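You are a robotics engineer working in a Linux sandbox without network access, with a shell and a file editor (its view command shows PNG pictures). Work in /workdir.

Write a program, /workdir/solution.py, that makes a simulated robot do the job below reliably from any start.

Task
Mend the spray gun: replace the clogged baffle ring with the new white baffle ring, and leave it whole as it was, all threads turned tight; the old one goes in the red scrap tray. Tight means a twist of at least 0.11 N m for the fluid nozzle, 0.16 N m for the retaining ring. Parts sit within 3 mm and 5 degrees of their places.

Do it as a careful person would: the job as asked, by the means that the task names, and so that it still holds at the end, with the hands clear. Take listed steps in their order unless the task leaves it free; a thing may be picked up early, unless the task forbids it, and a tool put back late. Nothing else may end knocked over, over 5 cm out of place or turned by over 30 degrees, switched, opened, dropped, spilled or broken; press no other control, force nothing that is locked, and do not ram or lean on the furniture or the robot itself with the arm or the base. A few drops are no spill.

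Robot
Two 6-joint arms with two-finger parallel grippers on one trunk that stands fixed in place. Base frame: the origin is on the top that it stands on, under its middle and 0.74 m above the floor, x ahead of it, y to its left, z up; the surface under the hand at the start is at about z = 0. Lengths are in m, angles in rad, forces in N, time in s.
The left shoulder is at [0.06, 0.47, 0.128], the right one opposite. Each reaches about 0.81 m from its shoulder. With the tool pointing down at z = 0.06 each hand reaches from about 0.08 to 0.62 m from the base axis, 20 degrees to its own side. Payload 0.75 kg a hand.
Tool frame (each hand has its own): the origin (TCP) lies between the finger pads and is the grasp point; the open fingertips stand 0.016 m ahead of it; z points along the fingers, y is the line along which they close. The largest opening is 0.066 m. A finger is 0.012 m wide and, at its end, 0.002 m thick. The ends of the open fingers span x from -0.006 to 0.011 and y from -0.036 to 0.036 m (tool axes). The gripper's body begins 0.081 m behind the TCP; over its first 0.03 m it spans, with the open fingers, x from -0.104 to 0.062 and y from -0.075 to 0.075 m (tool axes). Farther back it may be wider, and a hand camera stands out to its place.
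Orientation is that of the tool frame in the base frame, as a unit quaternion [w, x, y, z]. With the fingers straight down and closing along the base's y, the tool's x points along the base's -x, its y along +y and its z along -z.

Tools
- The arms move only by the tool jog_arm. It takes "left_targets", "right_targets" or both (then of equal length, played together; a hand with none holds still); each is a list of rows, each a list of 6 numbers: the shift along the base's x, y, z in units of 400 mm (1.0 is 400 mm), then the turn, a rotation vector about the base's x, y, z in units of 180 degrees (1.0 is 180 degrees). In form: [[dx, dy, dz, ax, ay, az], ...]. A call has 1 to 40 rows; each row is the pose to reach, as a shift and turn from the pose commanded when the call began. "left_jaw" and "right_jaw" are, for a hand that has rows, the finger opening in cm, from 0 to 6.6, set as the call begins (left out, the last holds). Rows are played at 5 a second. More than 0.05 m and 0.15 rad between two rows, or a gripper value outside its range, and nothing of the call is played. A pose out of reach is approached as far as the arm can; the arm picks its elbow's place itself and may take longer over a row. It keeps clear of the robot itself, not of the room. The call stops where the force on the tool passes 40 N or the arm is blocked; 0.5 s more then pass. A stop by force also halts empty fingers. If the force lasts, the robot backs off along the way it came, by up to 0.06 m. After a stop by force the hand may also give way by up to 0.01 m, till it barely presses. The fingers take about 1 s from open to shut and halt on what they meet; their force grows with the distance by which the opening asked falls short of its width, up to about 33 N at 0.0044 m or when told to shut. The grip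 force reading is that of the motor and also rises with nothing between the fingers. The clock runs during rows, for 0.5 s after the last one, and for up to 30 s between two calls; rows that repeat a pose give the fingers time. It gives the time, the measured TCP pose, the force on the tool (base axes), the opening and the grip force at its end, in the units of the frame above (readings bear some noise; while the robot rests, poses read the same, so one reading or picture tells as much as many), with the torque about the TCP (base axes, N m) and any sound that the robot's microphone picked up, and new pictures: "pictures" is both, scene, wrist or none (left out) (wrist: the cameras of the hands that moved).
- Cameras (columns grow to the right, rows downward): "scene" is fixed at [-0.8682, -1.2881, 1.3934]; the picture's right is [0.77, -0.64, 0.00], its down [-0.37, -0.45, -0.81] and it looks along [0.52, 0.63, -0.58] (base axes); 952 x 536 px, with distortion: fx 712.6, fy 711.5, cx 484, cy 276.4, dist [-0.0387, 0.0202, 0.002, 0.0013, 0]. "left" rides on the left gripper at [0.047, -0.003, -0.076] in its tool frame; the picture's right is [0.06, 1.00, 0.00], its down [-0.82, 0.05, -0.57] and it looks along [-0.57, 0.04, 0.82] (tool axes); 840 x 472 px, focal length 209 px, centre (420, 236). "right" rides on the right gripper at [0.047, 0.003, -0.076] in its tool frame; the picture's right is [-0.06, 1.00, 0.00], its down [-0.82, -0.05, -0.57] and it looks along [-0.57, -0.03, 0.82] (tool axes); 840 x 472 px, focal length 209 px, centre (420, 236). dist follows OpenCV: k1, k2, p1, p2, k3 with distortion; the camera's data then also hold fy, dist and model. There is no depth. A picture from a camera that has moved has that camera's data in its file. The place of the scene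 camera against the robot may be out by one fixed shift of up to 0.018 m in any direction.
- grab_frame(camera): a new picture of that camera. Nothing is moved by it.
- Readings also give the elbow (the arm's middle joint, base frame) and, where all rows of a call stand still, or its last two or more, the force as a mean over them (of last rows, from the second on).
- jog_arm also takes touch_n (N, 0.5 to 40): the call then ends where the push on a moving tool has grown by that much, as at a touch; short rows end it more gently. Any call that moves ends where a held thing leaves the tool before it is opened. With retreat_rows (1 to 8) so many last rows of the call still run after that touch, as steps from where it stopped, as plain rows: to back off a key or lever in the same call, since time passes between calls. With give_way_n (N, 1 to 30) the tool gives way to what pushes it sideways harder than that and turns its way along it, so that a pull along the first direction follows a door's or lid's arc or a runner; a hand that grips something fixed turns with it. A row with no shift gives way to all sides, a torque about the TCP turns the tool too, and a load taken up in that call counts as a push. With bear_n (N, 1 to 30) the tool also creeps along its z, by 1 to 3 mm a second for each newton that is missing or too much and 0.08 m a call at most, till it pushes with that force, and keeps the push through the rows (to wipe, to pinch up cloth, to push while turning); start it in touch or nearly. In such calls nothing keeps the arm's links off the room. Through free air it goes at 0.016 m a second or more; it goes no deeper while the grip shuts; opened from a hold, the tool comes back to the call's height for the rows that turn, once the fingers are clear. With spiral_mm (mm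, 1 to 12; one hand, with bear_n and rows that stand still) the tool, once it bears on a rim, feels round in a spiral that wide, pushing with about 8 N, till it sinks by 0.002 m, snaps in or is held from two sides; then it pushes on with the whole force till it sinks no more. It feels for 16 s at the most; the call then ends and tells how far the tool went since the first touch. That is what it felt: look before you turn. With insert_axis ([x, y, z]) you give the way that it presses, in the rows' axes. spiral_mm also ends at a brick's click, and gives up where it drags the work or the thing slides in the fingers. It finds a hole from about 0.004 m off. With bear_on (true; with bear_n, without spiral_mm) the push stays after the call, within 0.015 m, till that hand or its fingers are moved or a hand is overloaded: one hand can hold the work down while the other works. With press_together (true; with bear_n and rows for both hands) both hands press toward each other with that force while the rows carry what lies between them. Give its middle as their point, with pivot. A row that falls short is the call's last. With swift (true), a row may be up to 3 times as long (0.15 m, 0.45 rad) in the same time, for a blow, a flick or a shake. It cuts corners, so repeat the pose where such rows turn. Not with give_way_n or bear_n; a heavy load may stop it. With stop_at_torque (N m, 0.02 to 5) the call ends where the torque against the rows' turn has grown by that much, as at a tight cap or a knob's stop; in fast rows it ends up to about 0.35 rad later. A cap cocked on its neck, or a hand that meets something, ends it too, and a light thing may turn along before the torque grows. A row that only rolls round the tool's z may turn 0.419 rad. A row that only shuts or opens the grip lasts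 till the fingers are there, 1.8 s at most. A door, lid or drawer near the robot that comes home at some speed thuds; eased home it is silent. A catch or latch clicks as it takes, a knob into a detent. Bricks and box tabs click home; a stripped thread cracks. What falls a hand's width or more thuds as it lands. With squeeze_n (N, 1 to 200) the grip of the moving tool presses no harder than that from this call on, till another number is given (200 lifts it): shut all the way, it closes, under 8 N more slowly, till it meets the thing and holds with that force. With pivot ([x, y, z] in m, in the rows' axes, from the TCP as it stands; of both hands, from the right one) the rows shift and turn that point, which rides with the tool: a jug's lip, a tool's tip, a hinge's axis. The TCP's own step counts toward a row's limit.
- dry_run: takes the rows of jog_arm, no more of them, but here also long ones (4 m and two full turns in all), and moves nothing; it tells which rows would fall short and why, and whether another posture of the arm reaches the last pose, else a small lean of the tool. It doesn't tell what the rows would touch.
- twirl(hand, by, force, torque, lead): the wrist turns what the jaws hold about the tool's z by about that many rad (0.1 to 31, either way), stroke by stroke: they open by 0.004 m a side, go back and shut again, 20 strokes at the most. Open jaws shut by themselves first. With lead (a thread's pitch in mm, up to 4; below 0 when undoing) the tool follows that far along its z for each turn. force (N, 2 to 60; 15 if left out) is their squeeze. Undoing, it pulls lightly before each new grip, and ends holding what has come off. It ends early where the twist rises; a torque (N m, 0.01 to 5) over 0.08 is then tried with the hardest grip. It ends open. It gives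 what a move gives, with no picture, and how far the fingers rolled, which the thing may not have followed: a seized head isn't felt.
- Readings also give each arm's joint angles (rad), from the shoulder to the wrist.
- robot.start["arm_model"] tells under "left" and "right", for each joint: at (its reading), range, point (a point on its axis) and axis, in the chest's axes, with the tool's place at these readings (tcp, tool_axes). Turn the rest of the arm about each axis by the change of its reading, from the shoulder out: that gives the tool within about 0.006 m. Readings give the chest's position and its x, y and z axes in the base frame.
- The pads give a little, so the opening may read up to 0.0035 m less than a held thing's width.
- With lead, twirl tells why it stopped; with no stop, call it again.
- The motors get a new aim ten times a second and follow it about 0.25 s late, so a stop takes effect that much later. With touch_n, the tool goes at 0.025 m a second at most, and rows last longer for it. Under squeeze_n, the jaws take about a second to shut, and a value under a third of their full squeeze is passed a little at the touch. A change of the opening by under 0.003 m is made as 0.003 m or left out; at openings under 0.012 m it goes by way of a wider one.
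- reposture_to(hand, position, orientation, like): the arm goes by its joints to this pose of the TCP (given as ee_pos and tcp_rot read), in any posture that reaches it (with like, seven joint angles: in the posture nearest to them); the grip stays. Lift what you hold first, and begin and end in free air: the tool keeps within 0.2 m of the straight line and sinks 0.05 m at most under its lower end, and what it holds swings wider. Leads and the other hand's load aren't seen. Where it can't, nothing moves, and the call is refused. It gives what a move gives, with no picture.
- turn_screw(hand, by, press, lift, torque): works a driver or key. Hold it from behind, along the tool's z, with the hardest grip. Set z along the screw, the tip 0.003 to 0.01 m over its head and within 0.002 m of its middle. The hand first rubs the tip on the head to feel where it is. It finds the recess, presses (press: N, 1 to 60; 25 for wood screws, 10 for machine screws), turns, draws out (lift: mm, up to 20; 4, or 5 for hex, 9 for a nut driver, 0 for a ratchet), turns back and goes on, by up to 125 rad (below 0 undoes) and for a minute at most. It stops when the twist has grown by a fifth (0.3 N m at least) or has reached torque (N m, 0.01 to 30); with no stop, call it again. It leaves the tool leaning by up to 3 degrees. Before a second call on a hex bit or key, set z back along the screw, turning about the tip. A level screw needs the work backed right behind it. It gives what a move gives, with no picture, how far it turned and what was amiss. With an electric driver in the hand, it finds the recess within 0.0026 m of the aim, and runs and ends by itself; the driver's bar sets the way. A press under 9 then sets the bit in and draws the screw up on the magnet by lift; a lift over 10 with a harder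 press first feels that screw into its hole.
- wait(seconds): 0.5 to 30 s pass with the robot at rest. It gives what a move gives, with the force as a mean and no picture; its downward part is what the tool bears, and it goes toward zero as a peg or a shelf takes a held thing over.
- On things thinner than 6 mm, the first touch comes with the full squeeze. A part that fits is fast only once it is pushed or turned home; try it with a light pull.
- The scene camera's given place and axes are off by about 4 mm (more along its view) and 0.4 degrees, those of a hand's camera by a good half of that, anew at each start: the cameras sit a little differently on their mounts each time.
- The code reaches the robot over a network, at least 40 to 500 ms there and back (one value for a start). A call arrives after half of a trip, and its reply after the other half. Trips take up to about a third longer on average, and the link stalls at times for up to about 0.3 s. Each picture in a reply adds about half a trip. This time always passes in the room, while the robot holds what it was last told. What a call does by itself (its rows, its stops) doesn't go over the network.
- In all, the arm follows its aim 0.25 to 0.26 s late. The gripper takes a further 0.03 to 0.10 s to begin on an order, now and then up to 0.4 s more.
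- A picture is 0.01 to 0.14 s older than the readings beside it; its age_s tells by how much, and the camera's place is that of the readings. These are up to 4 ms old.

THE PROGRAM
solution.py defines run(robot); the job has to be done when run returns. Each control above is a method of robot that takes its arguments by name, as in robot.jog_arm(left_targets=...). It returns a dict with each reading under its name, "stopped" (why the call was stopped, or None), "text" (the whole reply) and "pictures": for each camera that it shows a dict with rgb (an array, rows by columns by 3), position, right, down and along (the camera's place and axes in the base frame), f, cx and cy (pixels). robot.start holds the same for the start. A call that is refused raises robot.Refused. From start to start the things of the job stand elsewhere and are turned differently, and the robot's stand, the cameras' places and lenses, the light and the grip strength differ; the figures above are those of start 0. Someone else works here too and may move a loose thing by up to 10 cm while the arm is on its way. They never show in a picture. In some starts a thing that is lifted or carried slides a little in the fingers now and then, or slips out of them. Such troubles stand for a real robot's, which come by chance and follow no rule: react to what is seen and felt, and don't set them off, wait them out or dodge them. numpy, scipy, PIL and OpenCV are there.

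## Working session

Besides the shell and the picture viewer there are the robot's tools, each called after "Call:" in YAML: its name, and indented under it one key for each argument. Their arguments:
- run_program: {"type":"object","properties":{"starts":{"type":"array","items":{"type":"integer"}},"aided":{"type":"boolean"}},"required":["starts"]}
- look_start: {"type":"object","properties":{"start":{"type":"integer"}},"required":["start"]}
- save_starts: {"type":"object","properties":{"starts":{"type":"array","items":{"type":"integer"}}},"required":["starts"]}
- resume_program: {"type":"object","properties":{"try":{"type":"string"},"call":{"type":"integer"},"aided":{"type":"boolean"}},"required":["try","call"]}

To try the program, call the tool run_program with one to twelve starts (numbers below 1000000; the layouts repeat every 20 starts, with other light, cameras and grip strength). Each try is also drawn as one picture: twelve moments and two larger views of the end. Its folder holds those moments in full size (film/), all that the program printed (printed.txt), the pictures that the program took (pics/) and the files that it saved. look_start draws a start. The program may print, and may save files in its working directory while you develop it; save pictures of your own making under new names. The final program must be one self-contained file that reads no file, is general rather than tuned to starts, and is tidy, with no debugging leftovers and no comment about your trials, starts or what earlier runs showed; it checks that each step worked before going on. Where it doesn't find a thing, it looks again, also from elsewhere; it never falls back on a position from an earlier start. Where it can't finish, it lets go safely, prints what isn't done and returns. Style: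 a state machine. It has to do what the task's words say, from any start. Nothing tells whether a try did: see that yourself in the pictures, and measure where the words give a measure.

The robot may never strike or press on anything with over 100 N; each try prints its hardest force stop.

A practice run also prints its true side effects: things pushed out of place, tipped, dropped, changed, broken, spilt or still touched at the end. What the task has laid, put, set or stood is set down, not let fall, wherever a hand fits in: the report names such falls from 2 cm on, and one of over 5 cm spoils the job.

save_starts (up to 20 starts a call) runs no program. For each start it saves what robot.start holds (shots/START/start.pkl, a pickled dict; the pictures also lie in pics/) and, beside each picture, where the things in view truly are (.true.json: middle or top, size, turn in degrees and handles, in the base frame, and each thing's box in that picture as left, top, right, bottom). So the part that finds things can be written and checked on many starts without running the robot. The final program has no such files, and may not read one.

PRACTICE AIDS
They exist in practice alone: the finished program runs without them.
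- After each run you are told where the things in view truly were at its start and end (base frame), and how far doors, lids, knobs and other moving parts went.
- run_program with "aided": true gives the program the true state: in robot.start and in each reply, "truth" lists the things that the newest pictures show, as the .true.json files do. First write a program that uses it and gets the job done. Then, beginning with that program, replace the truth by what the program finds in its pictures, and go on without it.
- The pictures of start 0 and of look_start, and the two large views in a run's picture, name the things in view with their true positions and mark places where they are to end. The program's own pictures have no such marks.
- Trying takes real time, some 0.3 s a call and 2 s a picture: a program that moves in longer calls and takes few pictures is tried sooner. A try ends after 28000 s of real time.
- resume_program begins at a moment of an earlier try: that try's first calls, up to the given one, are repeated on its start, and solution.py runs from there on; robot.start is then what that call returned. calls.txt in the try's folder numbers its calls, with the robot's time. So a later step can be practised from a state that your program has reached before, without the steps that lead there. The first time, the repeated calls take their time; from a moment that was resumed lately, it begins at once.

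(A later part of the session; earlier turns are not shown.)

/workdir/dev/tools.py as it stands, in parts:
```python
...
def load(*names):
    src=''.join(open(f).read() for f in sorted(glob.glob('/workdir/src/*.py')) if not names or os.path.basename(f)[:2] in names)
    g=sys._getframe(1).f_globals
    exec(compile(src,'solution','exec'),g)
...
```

```bash
cd /workdir && awk '$1>=700 && $1<=748' runs/030_start2/trace.txt | cut -c1-170| sed 's/rel\[[^]]*\] //;s/GUN.*| held//' | tail -22; python3 - <<'E'
import pickle,numpy as np
np.set_printoptions(precision=1,suppress=True,linewidth=200)
L=pickle.load(open('runs/030_start2/log.pkl','rb'));c=np.zeros(3);c0=None
for d in L:
    if d['call']=='jog_arm' and 'right_targets' in d['args']:
        c+=np.array(d['args']['right_targets'][-1][:3])*400
        if 722<=d['n']<=773:
            e=c-np.array(d['right_ee_pos'])*1000;c0=e if c0 is None else c0
            print(d['n'],len(d['args']['right_targets']),'lead',e-c0,'F',d['right_wrist_force'],'z %.1f'%(d['right_ee_pos'][2]*1000))
print(d['right_joint angles'],[x['right_joint angles'] for x in L if x['n']==770])
E
```

```text
 709 r sight spray gun True [137.8 -70. ] -106 err[-1.7  3.1 -0.   0.   0.  -0.8] h-14  | held[  0.8  -1.  215.6] tl[-0.4 -0. ] in[ 3.2 -0.1 20.6] 
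 710 r look16  h-14 [  1.4  -1.4 215.3] tl[-0.2 -0.1] in[ 3.2 -0.1 20.6] 53/80 true [139. -80.] z215 y120 t1
 712 r look8  h-14 [  1.1   0.4 197.9] tl[0.2 0.1] in[ 3.2 -0.1 20.6] 52/80 true [141. -80.] z198 y119 t1
 715 r look3  h-14 [  0.3   0.2 194.7] tl[-0.4  0. ] in[ 3.1 -0.1 20.8] 56/80 true [141. -79.] z195 y120 t0
 717 r look3  h-14 [  0.2   0.5 193.6] tl[-0.6  0.1] in[ 3.2 -0.1 20.7] 55/80 true [142. -79.] z194 y120 t1
 717 stir 1.0
 719 r look3  h-14 [ -1.4   0.6 193. ] tl[0.3 0. ] in[ 3.2 -0.1 20.7] 56/80 true [142. -78.] z193 y120 t1
 721 r look3  h-14 [ -0.2   0.1 188.7] tl[-0.9  0.1] in[ 3.  -0.1 20.8] 58/80 true [141. -79.] z189 y120 t1
 723 r look3  h-14 [ -1.5  -0.1 184. ] tl[-0.   0.4] in[ 3.2 -0.1 20.6] 63/80 true [141. -77.] z184 y120 t0
 725 r look3  h-14 [  0.3  -0.1 182.2] tl[-0.8  0.4] in[ 3.2 -0.1 20.6] 64/80 true [141. -79.] z182 y120 t1
 727 r look3  h-14 [ -0.    0.3 180.6] tl[-1.1  0.2] in[ 3.2 -0.1 20.6] 65/80 true [141. -79.] z181 y120 t1
 729 r look3  h-14 [ -2.2   0.3 175.9] tl[0.1 0.2] in[ 3.2 -0.1 20.5] 64/80 true [142. -77.] z176 y120 t1
 731 r look3  h-14 [ -1.   -0.9 174.2] tl[-0.2  0.6] in[ 3.3 -0.1 20.4] 63/80 true [141. -78.] z174 y120 t0
 733 r look3  h-14 [ -0.3   0.2 172.1] tl[-0.8  0.1] in[ 3.2 -0.1 20.5] 64/80 true [142. -79.] z172 y120 t1
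 735 r look3  h-14 [ -0.3   0.3 169.4] tl[0.3 0.2] in[ 3.4 -0.  20.3] 66/80 true [142. -79.] z169 y120 t1
 737 r look3  h-14 [  0.5   0.7 167.1] tl[-0.3  0.1] in[ 3.3 -0.  20.4] 68/80 true [142. -80.] z167 y120 t1
 739 r look3  h-14 [  0.3   0.1 163.4] tl[-0.9  0.3] in[ 3.4 -0.1 20.2] 69/80 true [142. -79.] z163 y120 t1
 741 r look3  h-15 [  0.2   0.  160.7] tl[-1.3  0.1] in[ 3.4 -0.1 20.2] 65/80 true [142. -79.] z160 y119 t1
 743 r look3  h-14 [ -0.9  -0.3 159.3] tl[0.5 0.5] in[ 3.6 -0.1 20.1] 61/80 true [142. -77.] z159 y120 t1
 743 stir 1.0
 745 r look3  h-14 [  0.   -0.8 158.4] tl[-0.3  0.6] in[ 3.8 -0.1 19.9] 59/79 true [142. -78.] z158 y120 t1
 747 r look3  h-14 [  0.3  -0.2 156.3] tl[-0.6 -0.2] in[ 3.4 -0.3 20.1] 56/79 true [142. -78.] z156 y120 t1
722 6 lead [0. 0. 0.] F [2.4, 12.3, 3.5] z 206.6
724 6 lead [ 0.3  1.7 -1.4] F [-1.6, -6.8, -5.3] z 204.8
726 6 lead [ 0.1  1.9 -0.9] F [-0.4, -1.1, -2.7] z 202.9
728 6 lead [ 0.1 -0.2  0.2] F [0.9, 8.2, 1.8] z 198.3
730 6 lead [ 0.5  0.9 -1.9] F [1.8, 2.4, 1.8] z 196.5
732 6 lead [-0.2  1.6 -1.1] F [0.7, 1.1, 0.5] z 194.4
734 6 lead [ 0.1  2.  -0.9] F [0.0, 1.1, -2.5] z 191.5
736 6 lead [ 0.4  2.5 -1.6] F [0.0, -2.1, -2.5] z 189.4
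738 6 lead [0.1 1.8 0.1] F [0.8, 4.6, -0.7] z 185.5
740 6 lead [-0.1  1.9 -0.2] F [-0.3, -5.9, -5.9] z 182.8
742 6 lead [ 0.6  1.4 -3.4] F [1.6, 8.6, 6.9] z 181.8
744 29 lead [ 0.9  1.6 -1. ] F [-0.6, 4.2, 1.9] z 180.6
746 6 lead [ 0.9  2.7 -1.6] F [-1.5, -8.6, -5.1] z 178.9
748 6 lead [ 0.3  2.6 -3.2] F [-2.2, -8.5, -2.6] z 178.4
750 29 lead [ 0.8  2.6 -2.3] F [-0.9, -2.3, -1.1] z 178.8
752 6 lead [ 0.3  2.5 -3.9] F [0.0, -4.0, 0.1] z 178.7
754 29 lead [ 0.5  2.  -2.6] F [1.1, 7.3, 6.6] z 178.7
756 6 lead [ 0.4  3.  -3.3] F [-2.5, -12.4, -5.2] z 178.8
758 29 lead [ 0.5  2.2 -0.7] F [1.1, 8.1, 2.6] z 176.7
760 6 lead [ 0.6  3.  -0.2] F [-0.4, -0.1, -0.4] z 173.5
762 6 lead [ 0.7  3.2 -0.2] F [-0.1, 0.9, -0.9] z 171.1
764 6 lead [ 0.7  3.2 -2.4] F [-0.5, -2.9, -1.0] z 170.7
766 29 lead [ 0.4  2.6 -0.9] F [0.3, 2.3, 1.1] z 169.7
768 6 lead [ 0.3  2.8 -3. ] F [0.5, 3.6, 2.7] z 168.8
770 29 lead [ 0.   2.2 -0.5] F [1.4, 10.2, 3.5] z 166.8
772 6 lead [ 0.7  4.  -1.5] F [0.1, 1.6, 0.7] z 164.4
773 1 lead [ 0.7  4.  -1.6] F [1.2, 0.8, 0.1] z 164.5
[0.264, -0.546, 0.0, 1.868, -0.019, 1.773, 0.269] [[1.395, 0.162, 0.0, 1.571, -0.056, 1.375, 1.637]]
```

```bash
cd /workdir && wc -l src/*.py && cat src/10_geometry.py src/30_models.py
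```

```text
  272 src/10_geometry.py
  216 src/20_vision.py
   64 src/30_models.py
  166 src/40_arm.py
   92 src/45_eye.py
  282 src/50_shop.py
  342 src/60_job.py
 1434 total
import itertools

import cv2
import numpy as np
from scipy.spatial import ConvexHull
from scipy.spatial.transform import Rotation

MM = 0.001
DEG = np.pi / 180
UP = np.array([0.0, 0.0, 1.0])


# ---------------------------------------------------------------- geometry

def rot(vector):
    return Rotation.from_rotvec(vector).as_matrix()


def rotvec(matrix):
    return Rotation.from_matrix(matrix).as_rotvec()


def unit(vector):
    return vector / (np.linalg.norm(vector, axis=-1, keepdims=True) + 1e-12)


def ramp(x, low, high):
    return np.clip((x - low) / (high - low), 0, 1)


def wrap(angle, period=2 * np.pi):
    return (angle + period / 2) % period - period / 2


def downward(heading, lean=0.0):
    """Tool orientation with the fingers down, swung forward by `lean`, turned about the vertical."""
    return rot(UP * heading) @ rot([0, -lean, 0]) @ np.diag([-1.0, 1.0, -1.0])


class Pose:
    """A rigid transform; calling it maps points."""

    def __init__(self, R=None, t=(0, 0, 0)):
        self.R = np.eye(3) if R is None else np.array(R, float)
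        self.t = np.array(t, float)

    @staticmethod
    def upright(x, y, z=0.0, yaw=0.0):
        return Pose(rot(UP * yaw), [x, y, z])

    def __matmul__(self, other):
        return Pose(self.R @ other.R, self.R @ other.t + self.t)

    def __call__(self, points):
        return np.asarray(points) @ self.R.T + self.t

    def inv(self):
        return Pose(self.R.T, -self.R.T @ self.t)

    def shifted(self, shift):
        return Pose(self.R, self.t + shift)

    def nudged(self, twist):
        """Turned about its own origin by twist[:3], shifted by twist[3:]."""
        return Pose(rot(twist[:3]) @ self.R, self.t + twist[3:])

    def twist_from(self, other):
        return np.r_[rotvec(self.R @ other.R.T), self.t - other.t]

    @property
    def yaw(self):
        return np.arctan2(-self.R[0, 1], self.R[1, 1])

    @property
    def tilt(self):
        return np.arccos(min(1.0, abs(self.R[2, 2])))


# ------------------------------------------------------------------ solids
# A solid gives points on its outline as seen from an eye (with their tangents and a point
# inside), and tells which other points it hides. Sizes are given in millimetres.

class Box:
    """A box with rounded edges."""

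    def __init__(self, x, y, z, colour=None, radius=0.0, spacing=6.0):
        self.low, self.high = np.sort([x, y, z], axis=1).T * MM
        self.colour, self.radius = colour, radius * MM
        self.middle = (self.low + self.high) / 2
        half = (self.high - self.low) / 2 - self.radius
        points, tangents, across = [], [], []
        for axis in range(3):
            count = int(2 * half[axis] / (spacing * MM))
            first, second = np.eye(3)[(axis + 1) % 3], np.eye(3)[(axis + 2) % 3]
            for a, b in [(1, 1), (1, -1), (-1, 1), (-1, -1)]:
                for along in (np.arange(count) + 0.5) / max(count, 1) * 2 - 1:
                    points.append(self.middle + half * (np.eye(3)[axis] * along + a * first + b * second))
                    tangents.append(np.eye(3)[axis])
                    across.append([a * first, b * second])
        self.points, self.tangents, self.across = map(np.array, (points, tangents, across))

    def outline(self, eye):
        view = np.einsum('nij,nj->ni', self.across, eye - self.points)
        sine = np.minimum(self.radius / (np.linalg.norm(view, axis=1, keepdims=True) + 1e-9), 1)
        view = unit(view)
        side = np.sign(view[:, :1] - view[:, 1:]) * view[:, ::-1] * [-1, 1]
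        normal = sine * view + np.sqrt(1 - sine ** 2) * side
        seen = normal.min(axis=1) >= 0
        points = self.points + self.radius * np.einsum('ni,nij->nj', normal, self.across)
        return points[seen], self.tangents[seen], np.tile(self.middle, (seen.sum(), 1))

    def hides(self, eye, points):
        ray = points - eye + 1e-9
        grow = 0.8 * MM - 0.3 * self.radius
        a, b = (self.low - grow - eye) / ray, (self.high + grow - eye) / ray
        return blocks(ray, np.minimum(a, b).max(axis=1), np.maximum(a, b).min(axis=1))


class Basin(Box):
    """A box that is open at the top."""

    def hides(self, eye, points):
        return np.zeros(len(points), bool)


class Drum:
    """A cylinder about the z axis. `rims` names what of it gives a dependable edge: the far or near
    half of its top rim, the rim of a bore, the near half of its bottom rim, its sides."""

    def __init__(self, radius, z, colour=None, rims='far near', count=48):
        self.radius, (self.bottom, self.top) = radius * MM, np.array(z) * MM
        self.colour, self.rims = colour, rims.split()
        angles = np.arange(count) * 2 * np.pi / count
        self.out = np.c_[np.cos(angles), np.sin(angles), np.zeros(count)]
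        self.hull = np.vstack([self.out * self.radius + UP * z for z in (self.bottom, self.top)])

    def outline(self, eye):
        facing = self.out @ eye > self.radius
        parts = []
        for name, z, seen, inside in [('far', self.top, ~facing, 0), ('near', self.top, facing, 0),
                                      ('bore', self.top, facing | ~facing, 2), ('bottom', self.bottom, facing, 0)]:
            if name in self.rims:
                rim = self.out[seen] * self.radius
                parts.append((rim + UP * z, np.cross(UP, self.out[seen]), rim * inside + UP * z))
        distance = np.hypot(eye[0], eye[1])
        if 'sides' in self.rims and distance > 1.3 * self.radius:
            heights = np.arange(self.bottom + 2 * MM, self.top - MM, 3 * MM)[:, None] * UP
            for sign in (-1, 1):
                angle = np.arctan2(eye[1], eye[0]) + sign * np.arccos(self.radius / distance)
                foot = self.radius * np.array([np.cos(angle), np.sin(angle), 0])
                parts.append((foot + heights, np.tile(UP, (len(heights), 1)), heights))
        return tuple(np.vstack(column) for column in zip(*parts))

    def hides(self, eye, points):
        ray = points - eye + 1e-9
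        grow = 0.6 * MM
        a, b = (ray[:, :2] ** 2).sum(axis=1), ray[:, :2] @ eye[:2]
        square = b * b - a * (eye[:2] @ eye[:2] - (self.radius + grow) ** 2)
        root = np.sqrt(np.maximum(square, 0))
        low, high = (self.bottom - grow - eye[2]) / ray[:, 2], (self.top + grow - eye[2]) / ray[:, 2]
        return (square > 0) & blocks(ray, np.maximum((-b - root) / a, np.minimum(low, high)),
                                     np.minimum((-b + root) / a, np.maximum(low, high)))


class Holes:
    """Eight dark holes in a circle on a level face."""

    colour = 'hole'

    def __init__(self, circle, radius, z):
        angles = np.arange(8) * np.pi / 4
        out = np.c_[np.cos(angles), np.sin(angles), np.zeros(8)]
        self.middles = np.repeat(out * circle + UP * z, 8, axis=0) * MM
        self.hull = self.middles + np.tile(out, (8, 1)) * radius * MM

    def outline(self, eye):
        return self.hull, np.cross(UP, unit(self.hull - self.middles)), self.middles

    def hides(self, eye, points):
        return np.zeros(len(points), bool)


class Wedge:
    """A block that tapers in x from its foot to its top; all its edges in sight count."""

    colour = 'metal'

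    def __init__(self, foot, top, y, z):
        corners = np.array([[a, b, height] for height, x in zip(z, (foot, top)) for a in x for b in y]) * MM
        self.middle, self.hull = corners.mean(axis=0), corners
        self.planes = np.unique(ConvexHull(corners).equations.round(9), axis=0)
        on = abs(np.c_[corners, np.ones(8)] @ self.planes.T) < 1e-7
        points, tangents, faces = [], [], []
        for a, b in itertools.combinations(range(8), 2):
            edge = corners[b] - corners[a]
            if (on[a] & on[b]).sum() == 2 and np.linalg.norm(edge) > 4 * MM:
                for share in (0.2, 0.4, 0.6, 0.8):
                    points.append(corners[a] + share * edge)
                    tangents.append(unit(edge))
                    faces.append(on[a] & on[b])
        self.points, self.tangents, self.faces = map(np.array, (points, tangents, faces))

    def outline(self, eye):
        seen = (self.faces & (self.planes @ np.r_[eye, 1] > 0)).any(axis=1)
        return self.points[seen], self.tangents[seen], np.tile(self.middle, (seen.sum(), 1))

    def hides(self, eye, points):
        ray = points - eye
        slope = ray @ self.planes[:, :3].T + 1e-12
        crossing = (0.6 * MM - self.planes @ np.r_[eye, 1]) / slope
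        return blocks(ray, np.where(slope < 0, crossing, -9).max(axis=1), np.where(slope > 0, crossing, 9).min(axis=1))


class Finger:
    """The three straight edges of a fingertip as the hand camera sees them, in the tool frame."""

    CORNERS = np.array([[14.9, 17.0, -20], [8.05, 0.4, 16.2], [-1.8, 0.0, 15.3], [-14.8, 3.6, -19.7]]) * MM
    colour = 'dark'

    def __init__(self, side, gap):
        self.corners = (self.CORNERS + [0, gap / 2, 0]) * [1, side, 1]

    def outline(self, eye):
        points, tangents = [], []
        for i, shares in enumerate([np.linspace(.1, .93, 14), np.linspace(.25, .75, 4), np.linspace(.07, .95, 14)]):
            edge = self.corners[i + 1] - self.corners[i]
            points.append(self.corners[i] + shares[:, None] * edge)
            tangents.append(np.tile(unit(edge), (len(shares), 1)))
        points = np.vstack(points)
        return points, np.vstack(tangents), np.tile(self.corners.mean(axis=0), (len(points), 1))

    def hides(self, eye, points):
        return np.zeros(len(points), bool)


class Blind:
    """A solid that only hides others."""

    colour = None

    def __init__(self, solid):
        self.hides = solid.hides


def blocks(ray, enter, leave):
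    return (enter < leave) & (leave > 0) & (enter < 1 - 2.5 * MM / np.linalg.norm(ray, axis=1))


class Body:
    """Solids at a pose. `slack` is how far a fit may expect it to be from its prior: turn (3), shift (3)."""

    def __init__(self, solids, pose, slack=(0,) * 6):
        self.solids, self.pose, self.slack = solids, pose, np.array(slack, float)
        self.prior = None
        self.support = self.edges = 0.0

    def seen(self, share, least):
        """Whether the last fit found enough of its outline."""
        return self.support > max(share * self.edges, least)

    def shadow(self):
        return Body([Blind(solid) for solid in self.solids], self.pose)


def slack(tilt=0.0, yaw=0.0, xy=0.0, z=0.0):
    return np.array([tilt * DEG, tilt * DEG, yaw * DEG, xy * MM, xy * MM, z * MM])


def grid(reach, step):
    """All twists within a reach, a step apart."""
    axes = [np.arange(-round(r / s), round(r / s) + 1) * s if r else [0.0] for r, s in zip(reach, step)]
    return np.stack(np.meshgrid(*axes), axis=-1).reshape(-1, 6)


# ------------------------------------------------------------------ things
# The gun's frame stands on the bench under the spray axis, with x away from the grip.
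# A part's frame is at the middle of its underside.

class Station:
    """A thing on the bench that a hand takes its bearings from. It is looked for around patches
    of a colour that lie at `mark` in its frame, and looks the same after a turn by `period`."""

    def __init__(self, name, solids, colour, mark, period, floor):
        self.name, self.solids, self.colour, self.period = name, solids, colour, period
        self.mark, self.floor = np.array(mark) * MM, floor * MM


class Part:
    """A part of the gun's head. In millimetres: its width between the pads; how far the fingertips
    stay above its underside; the heights of that underside on the gun where it is home, where it
    rests before it is screwed on, and where it clears all; and its place along the board."""

    def __init__(self, name, solids, width, tip, home, rest, clear, spot=0, tight=0.0, period=0):
        self.name, self.solids, self.tight, self.period = name, solids, tight, period * DEG
        self.width, self.tip, self.home, self.rest, self.clear, self.spot = (
            np.array([width, tip, home, rest, clear, spot]) * MM)
        self.radius = solids[0].radius
        self.height = max(solid.hull[:, 2].max() for solid in solids)

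    def grasp(self, lean=0.0, across=3 * MM):
        """The tool's pose in the part's frame; the part's axis crosses the pads at x = `across`."""
        R = downward(0, lean)
        corner = max((x * MM - across) * np.sin(lean) for x in (-1.8, 8.1))
        return Pose(R, UP * (self.tip + 5 * MM * np.cos(lean) + corner) - R @ [across, 0, 11 * MM])


GUN = Station('spray gun', [
    Box((-128.3, 40.1), (-50, 50), (0, 9.5), 'vice', 3),
    Box((-114.2, -51.1), (15.4, 38.4), (8, 82.7), 'vice', 3.1), Box((-114.2, -51.1), (-15.4, -38.4), (8, 82.7), 'vice', 3.1),
    Box((-114, -49), (-15, 15), (60, 85)), Box((-150, 0), (-11, 11), (60, 90)), Box((-90, 0), (-8, 8), (100, 112)),
    Box((0, 40), (-10, 10), (40, 125)), Box((-112, -52), (-66, -58), (45, 55)), Drum(14, (12, 130))],
    'vice', (-55, 0, 30), 2 * np.pi, 9.5)
BOARD = Station('parts board', [Box((-110, 110), (-60, 60), (0, 8), 'wood', spacing=8)], 'wood', (0, 0, 8), np.pi, 8)
TRAY = Station('scrap tray', [Basin((-65, 65), (-50, 50), (0, 28), 'red', 3)], 'red', (0, 0, 20), np.pi, 4)
BENCH = Station('bench', [], None, (0, 0, 0), 0, 0)
POST = [Drum(18.2, (132, 144.6)), Drum(4.5, (145, 162)), Drum(4.04, (160, 165.1), 'metal', count=16)]
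NECK = [Drum(18.2, (132, 144.6), 'metal')] + POST[1:]          # its rim is dependable only where it is bare
PIN = np.array([-75, 20, 14.5]) * MM                            # where the spare baffle sits on the board
PIN_RADIUS = 7.5 * MM

BAFFLE = [Drum(16.5, (0, 8.4), 'metal', 'far'), Drum(5.04, (7, 8.4), 'metal', 'bore', 20), Holes(11.5, 1.7, 8.4)]
RING = Part('retaining ring', [Drum(23.4, (0, 24), 'ring'), Drum(14.17, (23, 24), 'ring', 'bore')],
            45.2, 5, 136.3, 141.3, 194, 82, tight=0.16)
CAP = Part('air cap',
           [Drum(16.2, (0, 2.5), 'brass', 'bottom'), Drum(13.65, (2, 27.1), 'brass', 'far'),
            Drum(3.3, (26, 27.1), 'metal', 'bore', 16), Wedge((7.3, 13.1), (10.5, 12.9), (-3.8, 3.8), (27.1, 37.8)),
            Wedge((-7.3, -13.1), (-10.5, -12.9), (-3.8, 3.8), (27.1, 37.8))],
           27, 11, 152.8, 152.8, 184, 33, period=180)
NOZZLE = Part('fluid nozzle',
              [Drum(9.8, (0, 13.2), 'metal', 'far near bottom', 32), Drum(6, (13, 18)),
               Drum(1.97, (20, 27.8), 'metal', count=16)], 18.5, 3, 152.8, 157.3, 168, -20, tight=0.11)
OLD_BAFFLE = Part('clogged baffle ring', BAFFLE, 32, 2.3, 145, 145, 168, period=45)
NEW_BAFFLE = Part('white baffle ring', list(BAFFLE), 32, 2.3, 145, 145, 168, period=45)

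MOUNTS = {'right': Pose(rot([-0.4683, -0.4975, 1.5752]), [0.047, 0.003, -0.076]),
          'left': Pose(rot([-0.4903, -0.4607, 1.4596]), [0.047, -0.003, -0.076])}
```

```bash
cd /workdir && cat src/40_arm.py src/45_eye.py
```

```text
# --------------------------------------------------------------------- arm

class Trouble(Exception):
    """A step did not work."""


class Arm:
    """One arm, moved in joint space so that each joint's friction and sag can be allowed for."""

    JOINTS = [0, 1, 3, 4, 5, 6]
    STICTION = np.array([3.5, 12, 8, 3.5, 4.5, 4]) * 1e-3      # how far the aim leads a moving joint
    SCATTER = np.array([2, 4, 4, 2, 2.5, 2]) * 1e-3            # how well a joint that moves can be placed
    TOLERANCE = np.array([0.6 * DEG, 0.6 * DEG, 1.0 * DEG, 0.4 * MM, 0.4 * MM, 1.5 * MM])
    WRIST_STIFFNESS = 9.5                                       # N m per rad
    SUBSETS = [np.array(s) for s in itertools.product([False, True], repeat=6)]

    def __init__(self, robot, side):
        self.robot, self.side = robot, side
        model, chest = robot.start['arm_model'][side], np.array(robot.start['chest position'])
        self.rest, self.limits, points, axes = (np.array(model[key], float)[self.JOINTS]
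                                                for key in ('at', 'range', 'point', 'axis'))
        self.points, self.axes = points + chest, unit(axes)
        self.shoulder = self.points[1]
        self.rest_pose = Pose(Rotation.from_matrix(np.array(model['tool_axes']).T).as_matrix(), model['tcp'] + chest)
        self.error = np.zeros(6)                                # from the pose that is read to the true one
        self.sag = np.array([0, -16, -9, 0, 0, 0]) * 1e-3
        self.adrift = True                                      # whether the commanded pose is in doubt
        self.take(robot.start)
        self.command, self.aim = Pose(downward(0), self.read.t), self.joints + self.sag

    def take(self, reply):
        self.joints = np.array(reply[self.side + '_joint angles'])[self.JOINTS]
        self.gap = reply[self.side + '_finger_gap']
        self.torque = np.array(reply[self.side + '_wrist_torque'])
        self.read = self.forward(self.joints)[0]

    @property
    def pose(self):
        return self.read.nudged(self.error)

    def forward(self, joints):
        pose, axes, points = Pose(), [], []
        for angle, point, axis in zip(joints - self.rest, self.points, self.axes):
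            axes.append(pose.R @ axis)
            points.append(pose(point))
            turn = rot(axis * angle)
            pose = pose @ Pose(turn, point - turn @ point)
        pose = pose @ self.rest_pose
        return pose, np.c_[axes, np.cross(axes, pose.t - np.array(points))].T

    def solve(self, pose, joints):
        """The joint readings at a true pose, next to the given ones; None where it is out of reach."""
        goal = Pose(rot(-self.error[:3]) @ pose.R, pose.t - self.error[3:])
        for _ in range(25):
            there, jacobian = self.forward(joints)
            miss = goal.twist_from(there)
            if np.linalg.norm(miss) < 1e-5:
                joints = wrap(joints)
                inside = (joints > self.limits[:, 0] + 0.03) & (joints < self.limits[:, 1] - 0.03)
                return joints if inside.all() and joints[2] > 0.4 else None
            step = np.linalg.solve(jacobian.T @ jacobian + 1e-6 * np.eye(6), jacobian.T @ miss)
            joints = joints + step / max(1, abs(step).max() / 0.3)
        return None

    def reach(self, pose):
        """The joint readings at a true pose, in the elbow-up posture."""
        x, y, _ = pose.t - self.shoulder
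        azimuth = np.arctan2(y, x)
        return self.solve(pose, np.array([azimuth, 0.2, 1.2, 0, 1.7, wrap(azimuth - pose.yaw)]))

    def anchor(self, pose):
        """Go to a pose in free air by an absolute order, so that the commanded pose is known."""
        x, y, z, w = Rotation.from_matrix(pose.R).as_quat()
        self.take(self.robot.reposture_to(hand=self.side, position=pose.t.tolist(), orientation=[w, x, y, z]))
        self.command, self.aim, self.adrift = pose, self.solve(pose.nudged(self.error), self.joints), False

    def play(self, aims, jaw=None, **options):
        """Send joint aims as rows."""
        if jaw is not None:
            options[self.side + '_jaw'] = float(jaw * 100)
        for first in range(0, len(aims), 40):
            poses = [self.forward(aim)[0] for aim in aims[first:first + 40]]
            twists = [pose.twist_from(self.command) for pose in poses]
            rows = [np.r_[twist[3:] / 0.4, twist[:3] / np.pi].tolist() for twist in twists]
            reply = self.robot.jog_arm(**{self.side + '_targets': rows}, **options)
            self.take(reply)
            self.command, self.aim = poses[-1], aims[first:first + 40][-1]
            if reply['stopped']:
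                self.command, self.aim, self.adrift = self.forward(self.joints + self.sag)[0], self.joints + self.sag, True
                raise Trouble(f'the {self.side} arm was stopped: {reply["stopped"]}')

    def follow(self, path, learn=0.25):
        """Run through joint positions, each joint's aim leading by its friction; end relaxed."""
        path = np.array(path)
        lead = np.clip(np.diff(path, axis=0, prepend=[self.joints]) / 1e-4, -1, 1) * self.STICTION
        aims = list(path + self.sag + lead)
        self.play(aims + [aims[-1]] * 2 + [path[-1] + self.sag])
        self.sag += learn * np.clip(path[-1] - self.joints, -0.015, 0.015)

    def glide(self, target, pace=25 * MM):
        """Move along a straight line; the wrist rolls the way that its range allows."""
        start, end, path = self.pose.t, self.reach(target), []
        if end is not None:
            count = int(max(np.linalg.norm(target.t - start) / pace, abs(end - self.joints).max() / 0.09)) + 1
            for share in np.arange(1, count + 1) / count:
                joints = self.joints + share * (end - self.joints)
                turned = self.forward(joints)[0].nudged(self.error).R
                path.append(self.solve(Pose(turned, start + share * (target.t - start)), joints))
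        if end is None or any(joints is None for joints in path):
            raise Trouble(f'the {self.side} arm cannot reach {target.t.round(3)}')
        self.follow(path)

    def miss(self, target):
        """How many tolerances the tool is from a pose."""
        return np.linalg.norm(target.twist_from(self.pose) / self.TOLERANCE)

    def trim(self, target, learn=0.25):
        """Make a small move with just those joints that promise the closest result."""
        jacobian = self.forward(self.joints)[1] / self.TOLERANCE[:, None]
        wanted = target.twist_from(self.pose) / self.TOLERANCE
        options = []
        for subset in self.SUBSETS:
            step = np.zeros(6)
            step[subset] = np.linalg.lstsq(jacobian[:, subset], wanted, rcond=None)[0]
            cost = ((wanted - jacobian @ step) ** 2).sum() + ((jacobian * self.SCATTER * subset) ** 2).sum()
            options.append((cost, step))
        step = min(options, key=lambda option: option[0])[1]
        count = 2 + int(np.linalg.norm(wanted[3:] * self.TOLERANCE[3:]) / (3 * MM))
        if step.any():
            self.follow([self.joints + step * (k + 1) / count for k in range(count)], learn)
        return step.any()

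    def settle(self, target, within=1.2, tries=6):
        """Trim until the tool is within so many tolerances of a pose."""
        if np.linalg.norm(target.t - self.pose.t) > 12 * MM or self.miss(target) > 40:
            self.glide(target)
        for _ in range(tries):
            if self.miss(target) < within or not self.trim(target):
                break

    def stir(self, target, radius):
        """Spiral out from a pose, and back to it the other way round."""
        shares = np.linspace(0.15, 1, 13)
        offsets = radius * np.sqrt(shares) * np.exp(3.5j * np.pi * shares)
        path = [self.solve(target.shifted([offset.real, offset.imag, 0]), self.joints)
                for offset in [*offsets, *offsets[-2::-1], 0]]
        if all(joints is not None for joints in path):
            self.follow(path, learn=0)

    def roll(self, angle, press=0.0):
        """Turn the wrist alone (positive is clockwise from above), aiming `press` lower."""
        down = np.linalg.solve(self.forward(self.joints)[1], [0, 0, 0, 0, 0, -press])
        count = int(abs(angle) / 0.14) + 1
        aims = [self.aim + down + np.eye(6)[5] * angle * (k + 1) / count for k in range(count)]
        self.play(aims)

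    def effort(self):
        """The wrist's clockwise twist, friction included: by its motor, and by how far it trails its aim."""
        return (self.torque[2] + self.WRIST_STIFFNESS * (self.aim[5] - self.joints[5] - 0.004)) / 2

    def jaws(self, gap, squeeze=None):
        """Open to a gap, or shut with a force, holding still."""
        options = {'squeeze_n': squeeze} if squeeze else {}
        self.play([self.aim] * 6, jaw=gap, **options)


class Hand(Arm):
    """An arm with its camera. The arm's readings are off by an amount that depends on its posture,
    so the hand keeps its corrections station by station."""

    def __init__(self, robot, side):
        super().__init__(robot, side)
        self.mount = MOUNTS[side]
        self.station, self.corrections = None, {}
        self.bearing = self.error                               # the error at the last thorough look
        self.held = None                                        # a body in the tool frame

    @property
    def camera(self):
        return self.pose @ self.mount

    def switch(self, station):
        self.corrections[self.station] = self.error, self.sag.copy()
        self.station = station
        self.error, self.sag = self.corrections.get(station, (self.error, self.sag))

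    def view(self):
        """A new picture, with the fingers and what they hold measured and covered."""
        view = View(self.robot.grab_frame(camera=self.side)['pictures'][self.side])
        view.cover_fingers(self.mount, self.gap)
        if self.held:
            self.measure_held(view)
            view.cover(self.mount, self.held)
        return view

    def calibrate(self):
        """Find how the camera sits on its mount from the outline of the open fingers."""
        view = self.view()
        view.covered[:] = 0
        fingers = Body([Finger(1, self.gap), Finger(-1, self.gap)], Pose())
        mount = view.fit(MOUNTS[self.side], Pose(), slack(0.15, 0.15, 2, 3), [fingers], COARSE)
        if fingers.seen(0.5, 20):
            self.mount = mount
        return fingers.seen(0.5, 20)

    def hold(self, solids, pose):
        """Note that the fingers have shut on a thing that stood at a pose."""
        inside = self.pose.inv() @ pose
        inside = inside.nudged(np.r_[-np.arctan2(inside.R[1, 2], -inside.R[2, 2]), 0, 0, 0, -inside.t[1], 0])
        self.held = Body(solids, inside, [0, 1.5 * DEG, 2 * DEG, 1.5 * MM, 0.4 * MM, 1.2 * MM])
        self.held.prior = inside

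    def measure_held(self, view):
        """Follow the held part as it settles between the pads; where it fits badly, see if it has slid."""
        step = np.array([1, 3 * DEG, 1, 0.6 * MM, 1, 1 * MM])

        def fitted(steps, prior):
            twist, _ = view.search(self.mount, [self.held], steps * step, step)
            body = Body(self.held.solids, self.held.pose.nudged(twist), self.held.slack)
            body.prior = prior or body.pose
            view.fit(Pose(), self.mount, slack(), [body], FINE)
            return body

        settled = fitted(np.array([0, 0, 0, 3, 0, 1]), self.held.prior)
        if not settled.seen(0.7, 15):
            slid = fitted(np.array([0, 7, 0, 10, 0, 10]), None)
            if slid.seen(0.55, 1.2 * settled.support + 4):
                settled = slid
        if settled.seen(0.4, 12):
            self.held = settled

    def locate(self, view, station, known=None):
        """Look for a station all over a picture. Gives its pose or None, and corrects the tool's tilt and height."""
        self.error = self.error * [1, 1, 0, 0, 0, 1]
        guesses, fits = [], []
        for patch in view.blobs(self.camera, station.colour, station.mark[2], 150)[:4]:
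            centre = np.median(patch, axis=0)
            if -0.1 < centre[0] < 0.47 and abs(centre[1]) < 0.55:
                for yaw in np.arange(0, station.period, 10 * DEG):
                    body = Body(station.solids, Pose.upright(*centre - rot(UP * yaw) @ station.mark, yaw))
                    twist, score = view.search(self.camera, [body], slack(xy=48), slack(xy=6), span=4.5)
                    guesses.append((score, body.pose.nudged(twist)))
        guesses = [pose for _, pose in sorted(guesses, key=lambda guess: -guess[0])[:6]]
        play = slack(2, 0, 0, 6)
        for pose in guesses + ([known] if known else []):
            body = Body(station.solids, pose, slack(0, 10, 40))
            body.pose = pose.nudged(view.search(self.camera, [body], slack(0, 6, 16), slack(0, 2, 2), span=2)[0])
            tool = view.fit(self.pose, self.mount, play, [body], MEDIUM if pose is known else COARSE[2:])
            surprise = ((tool.twist_from(self.pose) / (play + 1e-3)) ** 2).sum()
            if body.seen(0.38, 25):
                fits.append((body.support - 0.4 * body.edges - 2 * surprise + 5 * (pose is known), body.pose, tool))
        if not fits:
            return None
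        _, pose, tool = max(fits, key=lambda fit: fit[0])
        self.error = self.bearing = tool.twist_from(self.read)
        return pose
```

```bash
cd /workdir && cat src/20_vision.py
```

```text
# ------------------------------------------------------------------ vision

COARSE, MEDIUM, FINE = [16, 12, 10, 8, 6, 4, 3, 2, 2], [8, 6, 4, 3, 2, 2], [3, 3, 2, 2]     # pixels, fit by fit


class View:
    """A hand camera's picture, with maps of how much each pixel looks like each material."""

    TABLE = (-0.05, -0.12)      # log(red / green), log(blue / green) of the bench top

    def __init__(self, picture):
        self.rgb = np.asarray(picture['rgb'])
        self.focal = np.array([picture['f'], picture.get('fy', picture['f'])])
        self.centre = np.array([picture['cx'], picture['cy']]) - 0.5
        if 'dist' in picture:
            matrix = np.array([[self.focal[0], 0, self.centre[0]], [0, self.focal[1], self.centre[1]], [0, 0, 1]])
            self.rgb = cv2.undistort(self.rgb, matrix, np.asarray(picture['dist'], float))
        self.size = np.array(self.rgb.shape[1::-1])
        image = cv2.GaussianBlur(self.rgb.astype(np.float32), (0, 0), 0.6)
        red, blue = self.chroma(image)
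        bench = ((abs(red - self.TABLE[0]) < 0.075) & (abs(blue - self.TABLE[1]) < 0.1)
                 & (image[..., 1] > 60) & (image[..., 1] < 235))
        if bench.mean() > 0.03:
            cast = [self.TABLE[0] - np.median(red[bench]), 0, self.TABLE[1] - np.median(blue[bench])]
            image *= np.exp(cast).astype(np.float32)
        self.image = image
        self.red, self.blue = self.chroma(image)
        self.maps = {}
        self.covered = np.zeros(self.rgb.shape[:2], np.uint8)

    @staticmethod
    def chroma(image):
        logs = np.log(image + 8)
        return logs[..., 0] - logs[..., 1], logs[..., 2] - logs[..., 1]

    def material(self, name):
        if name not in self.maps:
            red, blue, light = self.red, self.blue, self.image.max(axis=2)
            self.maps[name] = {
                'vice': lambda: ramp(blue, -0.02, 0.2) * ramp(red, -0.75, -0.45),
                'ring': lambda: ramp(-red, 0.25, 0.5) * ramp(blue, -0.15, 0.05),
                'brass': lambda: ramp(-blue, 0.25, 0.6) * ramp(red, -0.25, -0.05) * ramp(-blue - 1.5 * red, -0.1, 0.15),
                'wood': lambda: ramp(red - blue, 0.15, 0.42) * ramp(-red, -0.5, -0.35),
                'red': lambda: ramp(red, 0.15, 0.5) * ramp(blue + 0.5 * red, -0.1, 0.1),
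                'dark': lambda: ramp(-light, -110, -60),
            }[name]().astype(np.float32)
        return self.maps[name]

    def project(self, points):
        """Pixels of points in the camera frame."""
        return points[..., :2] / np.maximum(points[..., 2:], 1e-3) * self.focal + self.centre

    def on_level(self, camera, pixels, z):
        """Where the rays through the pixels meet the height z, and whether they go down to it."""
        pixels = np.atleast_2d(pixels)
        rays = np.c_[(pixels - self.centre) / self.focal, np.ones(len(pixels))] @ camera.R.T
        return camera.t + rays * ((z - camera.t[2]) / np.minimum(rays[:, 2:], -1e-3)), rays[:, 2] < -0.1

    @staticmethod
    def sample(image, pixels):
        pixels = pixels.astype(np.float32)
        return cv2.remap(image, pixels[..., 0], pixels[..., 1], cv2.INTER_LINEAR, borderMode=cv2.BORDER_REPLICATE)

    def change(self, image, pixels, way):
        return self.sample(image, pixels - way) - self.sample(image, pixels + way)

    def cover_fingers(self, mount, gap):
        for side in (-1, 1):
            a, b, c, d = self.project(mount.inv()(Finger(side, gap).corners))
            far = [[self.centre[0] + side * 2000, a[1] - 25], a + [0, -12]]
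            outline = np.array(far + [a, b, c, c + 4 * (d - c), [self.centre[0] + side * 2000, 2000]])
            cv2.fillPoly(self.covered, [outline.astype(np.int32)], 1)
        self.covered = cv2.dilate(self.covered, np.ones((5, 5), np.uint8))

    def cover(self, camera, body):
        """Mask a held body, all but a bore that is wide enough to look through."""
        def paint(points, value):
            outline = cv2.convexHull(self.project(camera.inv()(body.pose(points))).round().astype(np.int32))
            cv2.fillConvexPoly(self.covered, outline, value)
            cv2.polylines(self.covered, [outline], True, 1, 7)

        paint(np.vstack([solid.hull for solid in body.solids]), 1)
        for solid in body.solids:
            if isinstance(solid, Drum) and 'bore' in solid.rims and solid.radius > 10 * MM:
                paint(solid.out * solid.radius + UP * solid.top, 0)

    def find_edges(self, pixels, normals, colour, reach):
        """Along each outward normal: how far off the material ends, and how surely (0 to 1).
        Shiny metal has no colour of its own: any sharp step close by is taken for its edge."""
        steps = np.arange(-reach - 4, reach + 4.01, 0.5)
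        lines = pixels[:, None] + steps[:, None] * normals[:, None]
        sideways = (normals[:, ::-1] * [-1, 1])[:, None]
        shade = sum(self.sample(self.image, lines + k * sideways) for k in (-1, 0, 1)) / 3
        inner = np.arange(8, len(steps) - 8)
        if colour == 'metal':
            drop = np.linalg.norm(shade[:, inner - 2] - shade[:, inner + 2], axis=2)
            drop = drop / (drop + 20) * (reach <= 4)
        elif colour == 'hole':
            drop = np.maximum((shade[:, inner + 2] - shade[:, inner - 2]).sum(axis=2), 0)
            drop = drop / (drop + 35) * (reach <= 4)
        else:
            share = sum(self.sample(self.material(colour), lines + k * sideways) for k in (-1, 0, 1)) / 3
            drop = sum(share[:, inner - k] - share[:, inner + k] for k in (2, 3, 4)) / 3
        best = np.argmax(drop - 0.25 * (steps[inner] / reach) ** 2, axis=1)
        rows, window = np.arange(len(pixels)), np.arange(-5, 6)
        shade = shade[rows[:, None], inner[best][:, None] + window]
        step = shade[:, 1:3].mean(axis=1) - shade[:, -3:-1].mean(axis=1)
        slope = np.einsum('nkc,nc->nk', shade[:, :-2] - shade[:, 2:], unit(step))
        slope = np.maximum(slope - 0.4 * slope.max(axis=1, keepdims=True), 0) + 1e-9
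        offsets = steps[inner[best]] + 0.5 * (slope @ window[1:-1]) / slope.sum(axis=1)
        return offsets, ramp(drop[rows, best], 0.2, 0.6) * ramp(np.linalg.norm(step, axis=1), 8, 35)

    def outlines(self, camera, bodies):
        """The outline points in sight, as (body, colour, points, pixels, outward normals)."""
        pieces = []
        for body in bodies:
            eye = body.pose.inv()(camera.t)
            for solid in body.solids:
                if solid.colour:
                    points, tangents, inside = solid.outline(eye)
                    pieces.append((body, solid, body.pose(points), tangents @ body.pose.R.T, body.pose(inside)))
        if not pieces:
            return []
        points, tangents, inside = (np.vstack([piece[k] for piece in pieces]) for k in (2, 3, 4))
        owner = np.repeat(np.arange(len(pieces)), [len(piece[2]) for piece in pieces])
        to_camera = camera.inv()
        pixels = self.project(to_camera(points))
        normals = unit(self.project(to_camera(points + 1e-4 * tangents)) - pixels)[:, ::-1] * [-1, 1]
        normals *= np.sign(((pixels - self.project(to_camera(inside))) * normals).sum(axis=1))[:, None]
        seen = ((to_camera(points)[:, 2] > 0.02) & (pixels > 4).all(axis=1) & (pixels < self.size - 5).all(axis=1)
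                & (abs((unit(points - camera.t) * tangents).sum(axis=1)) < 0.97))
        seen[seen] = self.covered[tuple(np.round(pixels[seen]).astype(int).T[::-1])] == 0
        for body in bodies:
            local = body.pose.inv()
            eye, others = local(camera.t), local(points)
            for solid in body.solids:
                own = np.array([piece[0] is body and piece[1] is solid for piece in pieces])[owner]
                seen &= own | ~solid.hides(eye, others)
        chosen = [seen & (owner == k) for k in range(len(pieces))]
        return [(piece[0], piece[1].colour, points[c], pixels[c], normals[c])
                for piece, c in zip(pieces, chosen) if c.any()]

    def edginess(self, pixels, normals, colour, span):
        """How much the material seems to end at each pixel, across the given normals."""
        if colour == 'metal':
            across, along = (np.linalg.norm(self.change(self.image, pixels, span * way), axis=-1)
                             for way in (normals, normals[:, ::-1] * [-1, 1]))
            score = (across - along) / (across + along + 10 * span)
        elif colour == 'hole':
            rise = -self.change(self.image, pixels, span * normals).sum(axis=-1)
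            score = rise / (abs(rise) + 35 * span)
        else:
            score = self.change(self.material(colour), pixels, (span + 0.5) * normals)
        return score * (self.sample(self.covered, pixels) == 0) * ((pixels > 0) & (pixels < self.size)).all(axis=-1)

    def search(self, camera, bodies, reach, step, others=(), span=1.0):
        """The twist about the first body's origin that best lays the bodies' outlines on the
        picture's edges, and its score."""
        twists, origin = grid(reach, step), bodies[0].pose.t
        turns = Rotation.from_rotvec(twists[:, :3]).as_matrix()
        score, count = np.zeros(len(twists)), 10
        for owner, colour, points, _, normals in self.outlines(camera, [*bodies, *others]):
            if owner in bodies:
                moved = (points - origin) @ turns.transpose(0, 2, 1) + origin + twists[:, None, 3:]
                score += self.edginess(self.project(camera.inv()(moved)), normals, colour, span).sum(axis=1)
                count += len(points)
        score = score / count - 0.02 * ((twists / np.maximum(reach, 1e-9)) ** 2).sum(axis=1)
        return twists[score.argmax()], score.max()

    def fit(self, tool, mount, tool_slack, bodies, reaches, start=None):
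        """Lay the bodies' outlines on the picture's edges by moving the tool and the bodies within
        their slack. Returns the tool's pose; updates each body's pose and support."""
        slacks = np.concatenate([tool_slack] + [body.slack for body in bodies])
        priors = [tool] + [body.prior or body.pose for body in bodies]
        tool = start or tool
        for reach in reaches:
            camera = tool @ mount
            hessian, gradient = np.eye(len(slacks)), np.zeros(len(slacks))
            for body in bodies:
                body.support = body.edges = 0.0
            for body, colour, points, pixels, normals in self.outlines(camera, bodies):
                offsets, trust = self.find_edges(pixels, normals, colour, reach)
                body.support += (trust * (abs(offsets) < 1.2)).sum()
                body.edges += len(offsets)
                depth = camera.inv()(points)[:, 2:]
                pull = np.c_[normals * self.focal, -((pixels - self.centre) * normals).sum(axis=1)] / depth @ camera.R.T
                jacobian = np.zeros((len(points), len(slacks)))
                jacobian[:, :6] = -np.c_[np.cross(points - tool.t, pull), pull]
                column = 6 * (1 + bodies.index(body))
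                jacobian[:, column:column + 6] = np.c_[np.cross(points - body.pose.t, pull), pull]
                jacobian *= slacks
                spread = max(0.5, reach / 3)
                weights = trust / (spread ** 2 + offsets ** 2)
                hessian += jacobian.T @ (jacobian * weights[:, None])
                gradient += jacobian.T @ (weights * offsets)
            poses = [tool] + [body.pose for body in bodies]
            drift = np.concatenate([pose.twist_from(prior) for pose, prior in zip(poses, priors)])
            step = np.linalg.solve(hessian, gradient - drift / np.maximum(slacks, 1e-6) * (slacks > 0)) * slacks
            tool = tool.nudged(step[:6])
            for body, twist in zip(bodies, step[6:].reshape(-1, 6)):
                body.pose = body.pose.nudged(twist)
        return tool

    def blobs(self, camera, colour, z, least=12):
        """The patches of a material, largest first, as points at the height z."""
        mask = ((self.material(colour) > 0.6) & (self.covered == 0)).astype(np.uint8)
        count, labels, stats, _ = cv2.connectedComponentsWithStats(cv2.morphologyEx(mask, cv2.MORPH_OPEN, np.ones((2, 2))))
        found = []
        for label in sorted(range(1, count), key=lambda k: -stats[k, cv2.CC_STAT_AREA])[:20]:
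            if stats[label, cv2.CC_STAT_AREA] >= least:
                points, below = self.on_level(camera, np.argwhere(labels == label)[:, ::-1], z)
                if below.all():
                    found.append(points)
        return found
```

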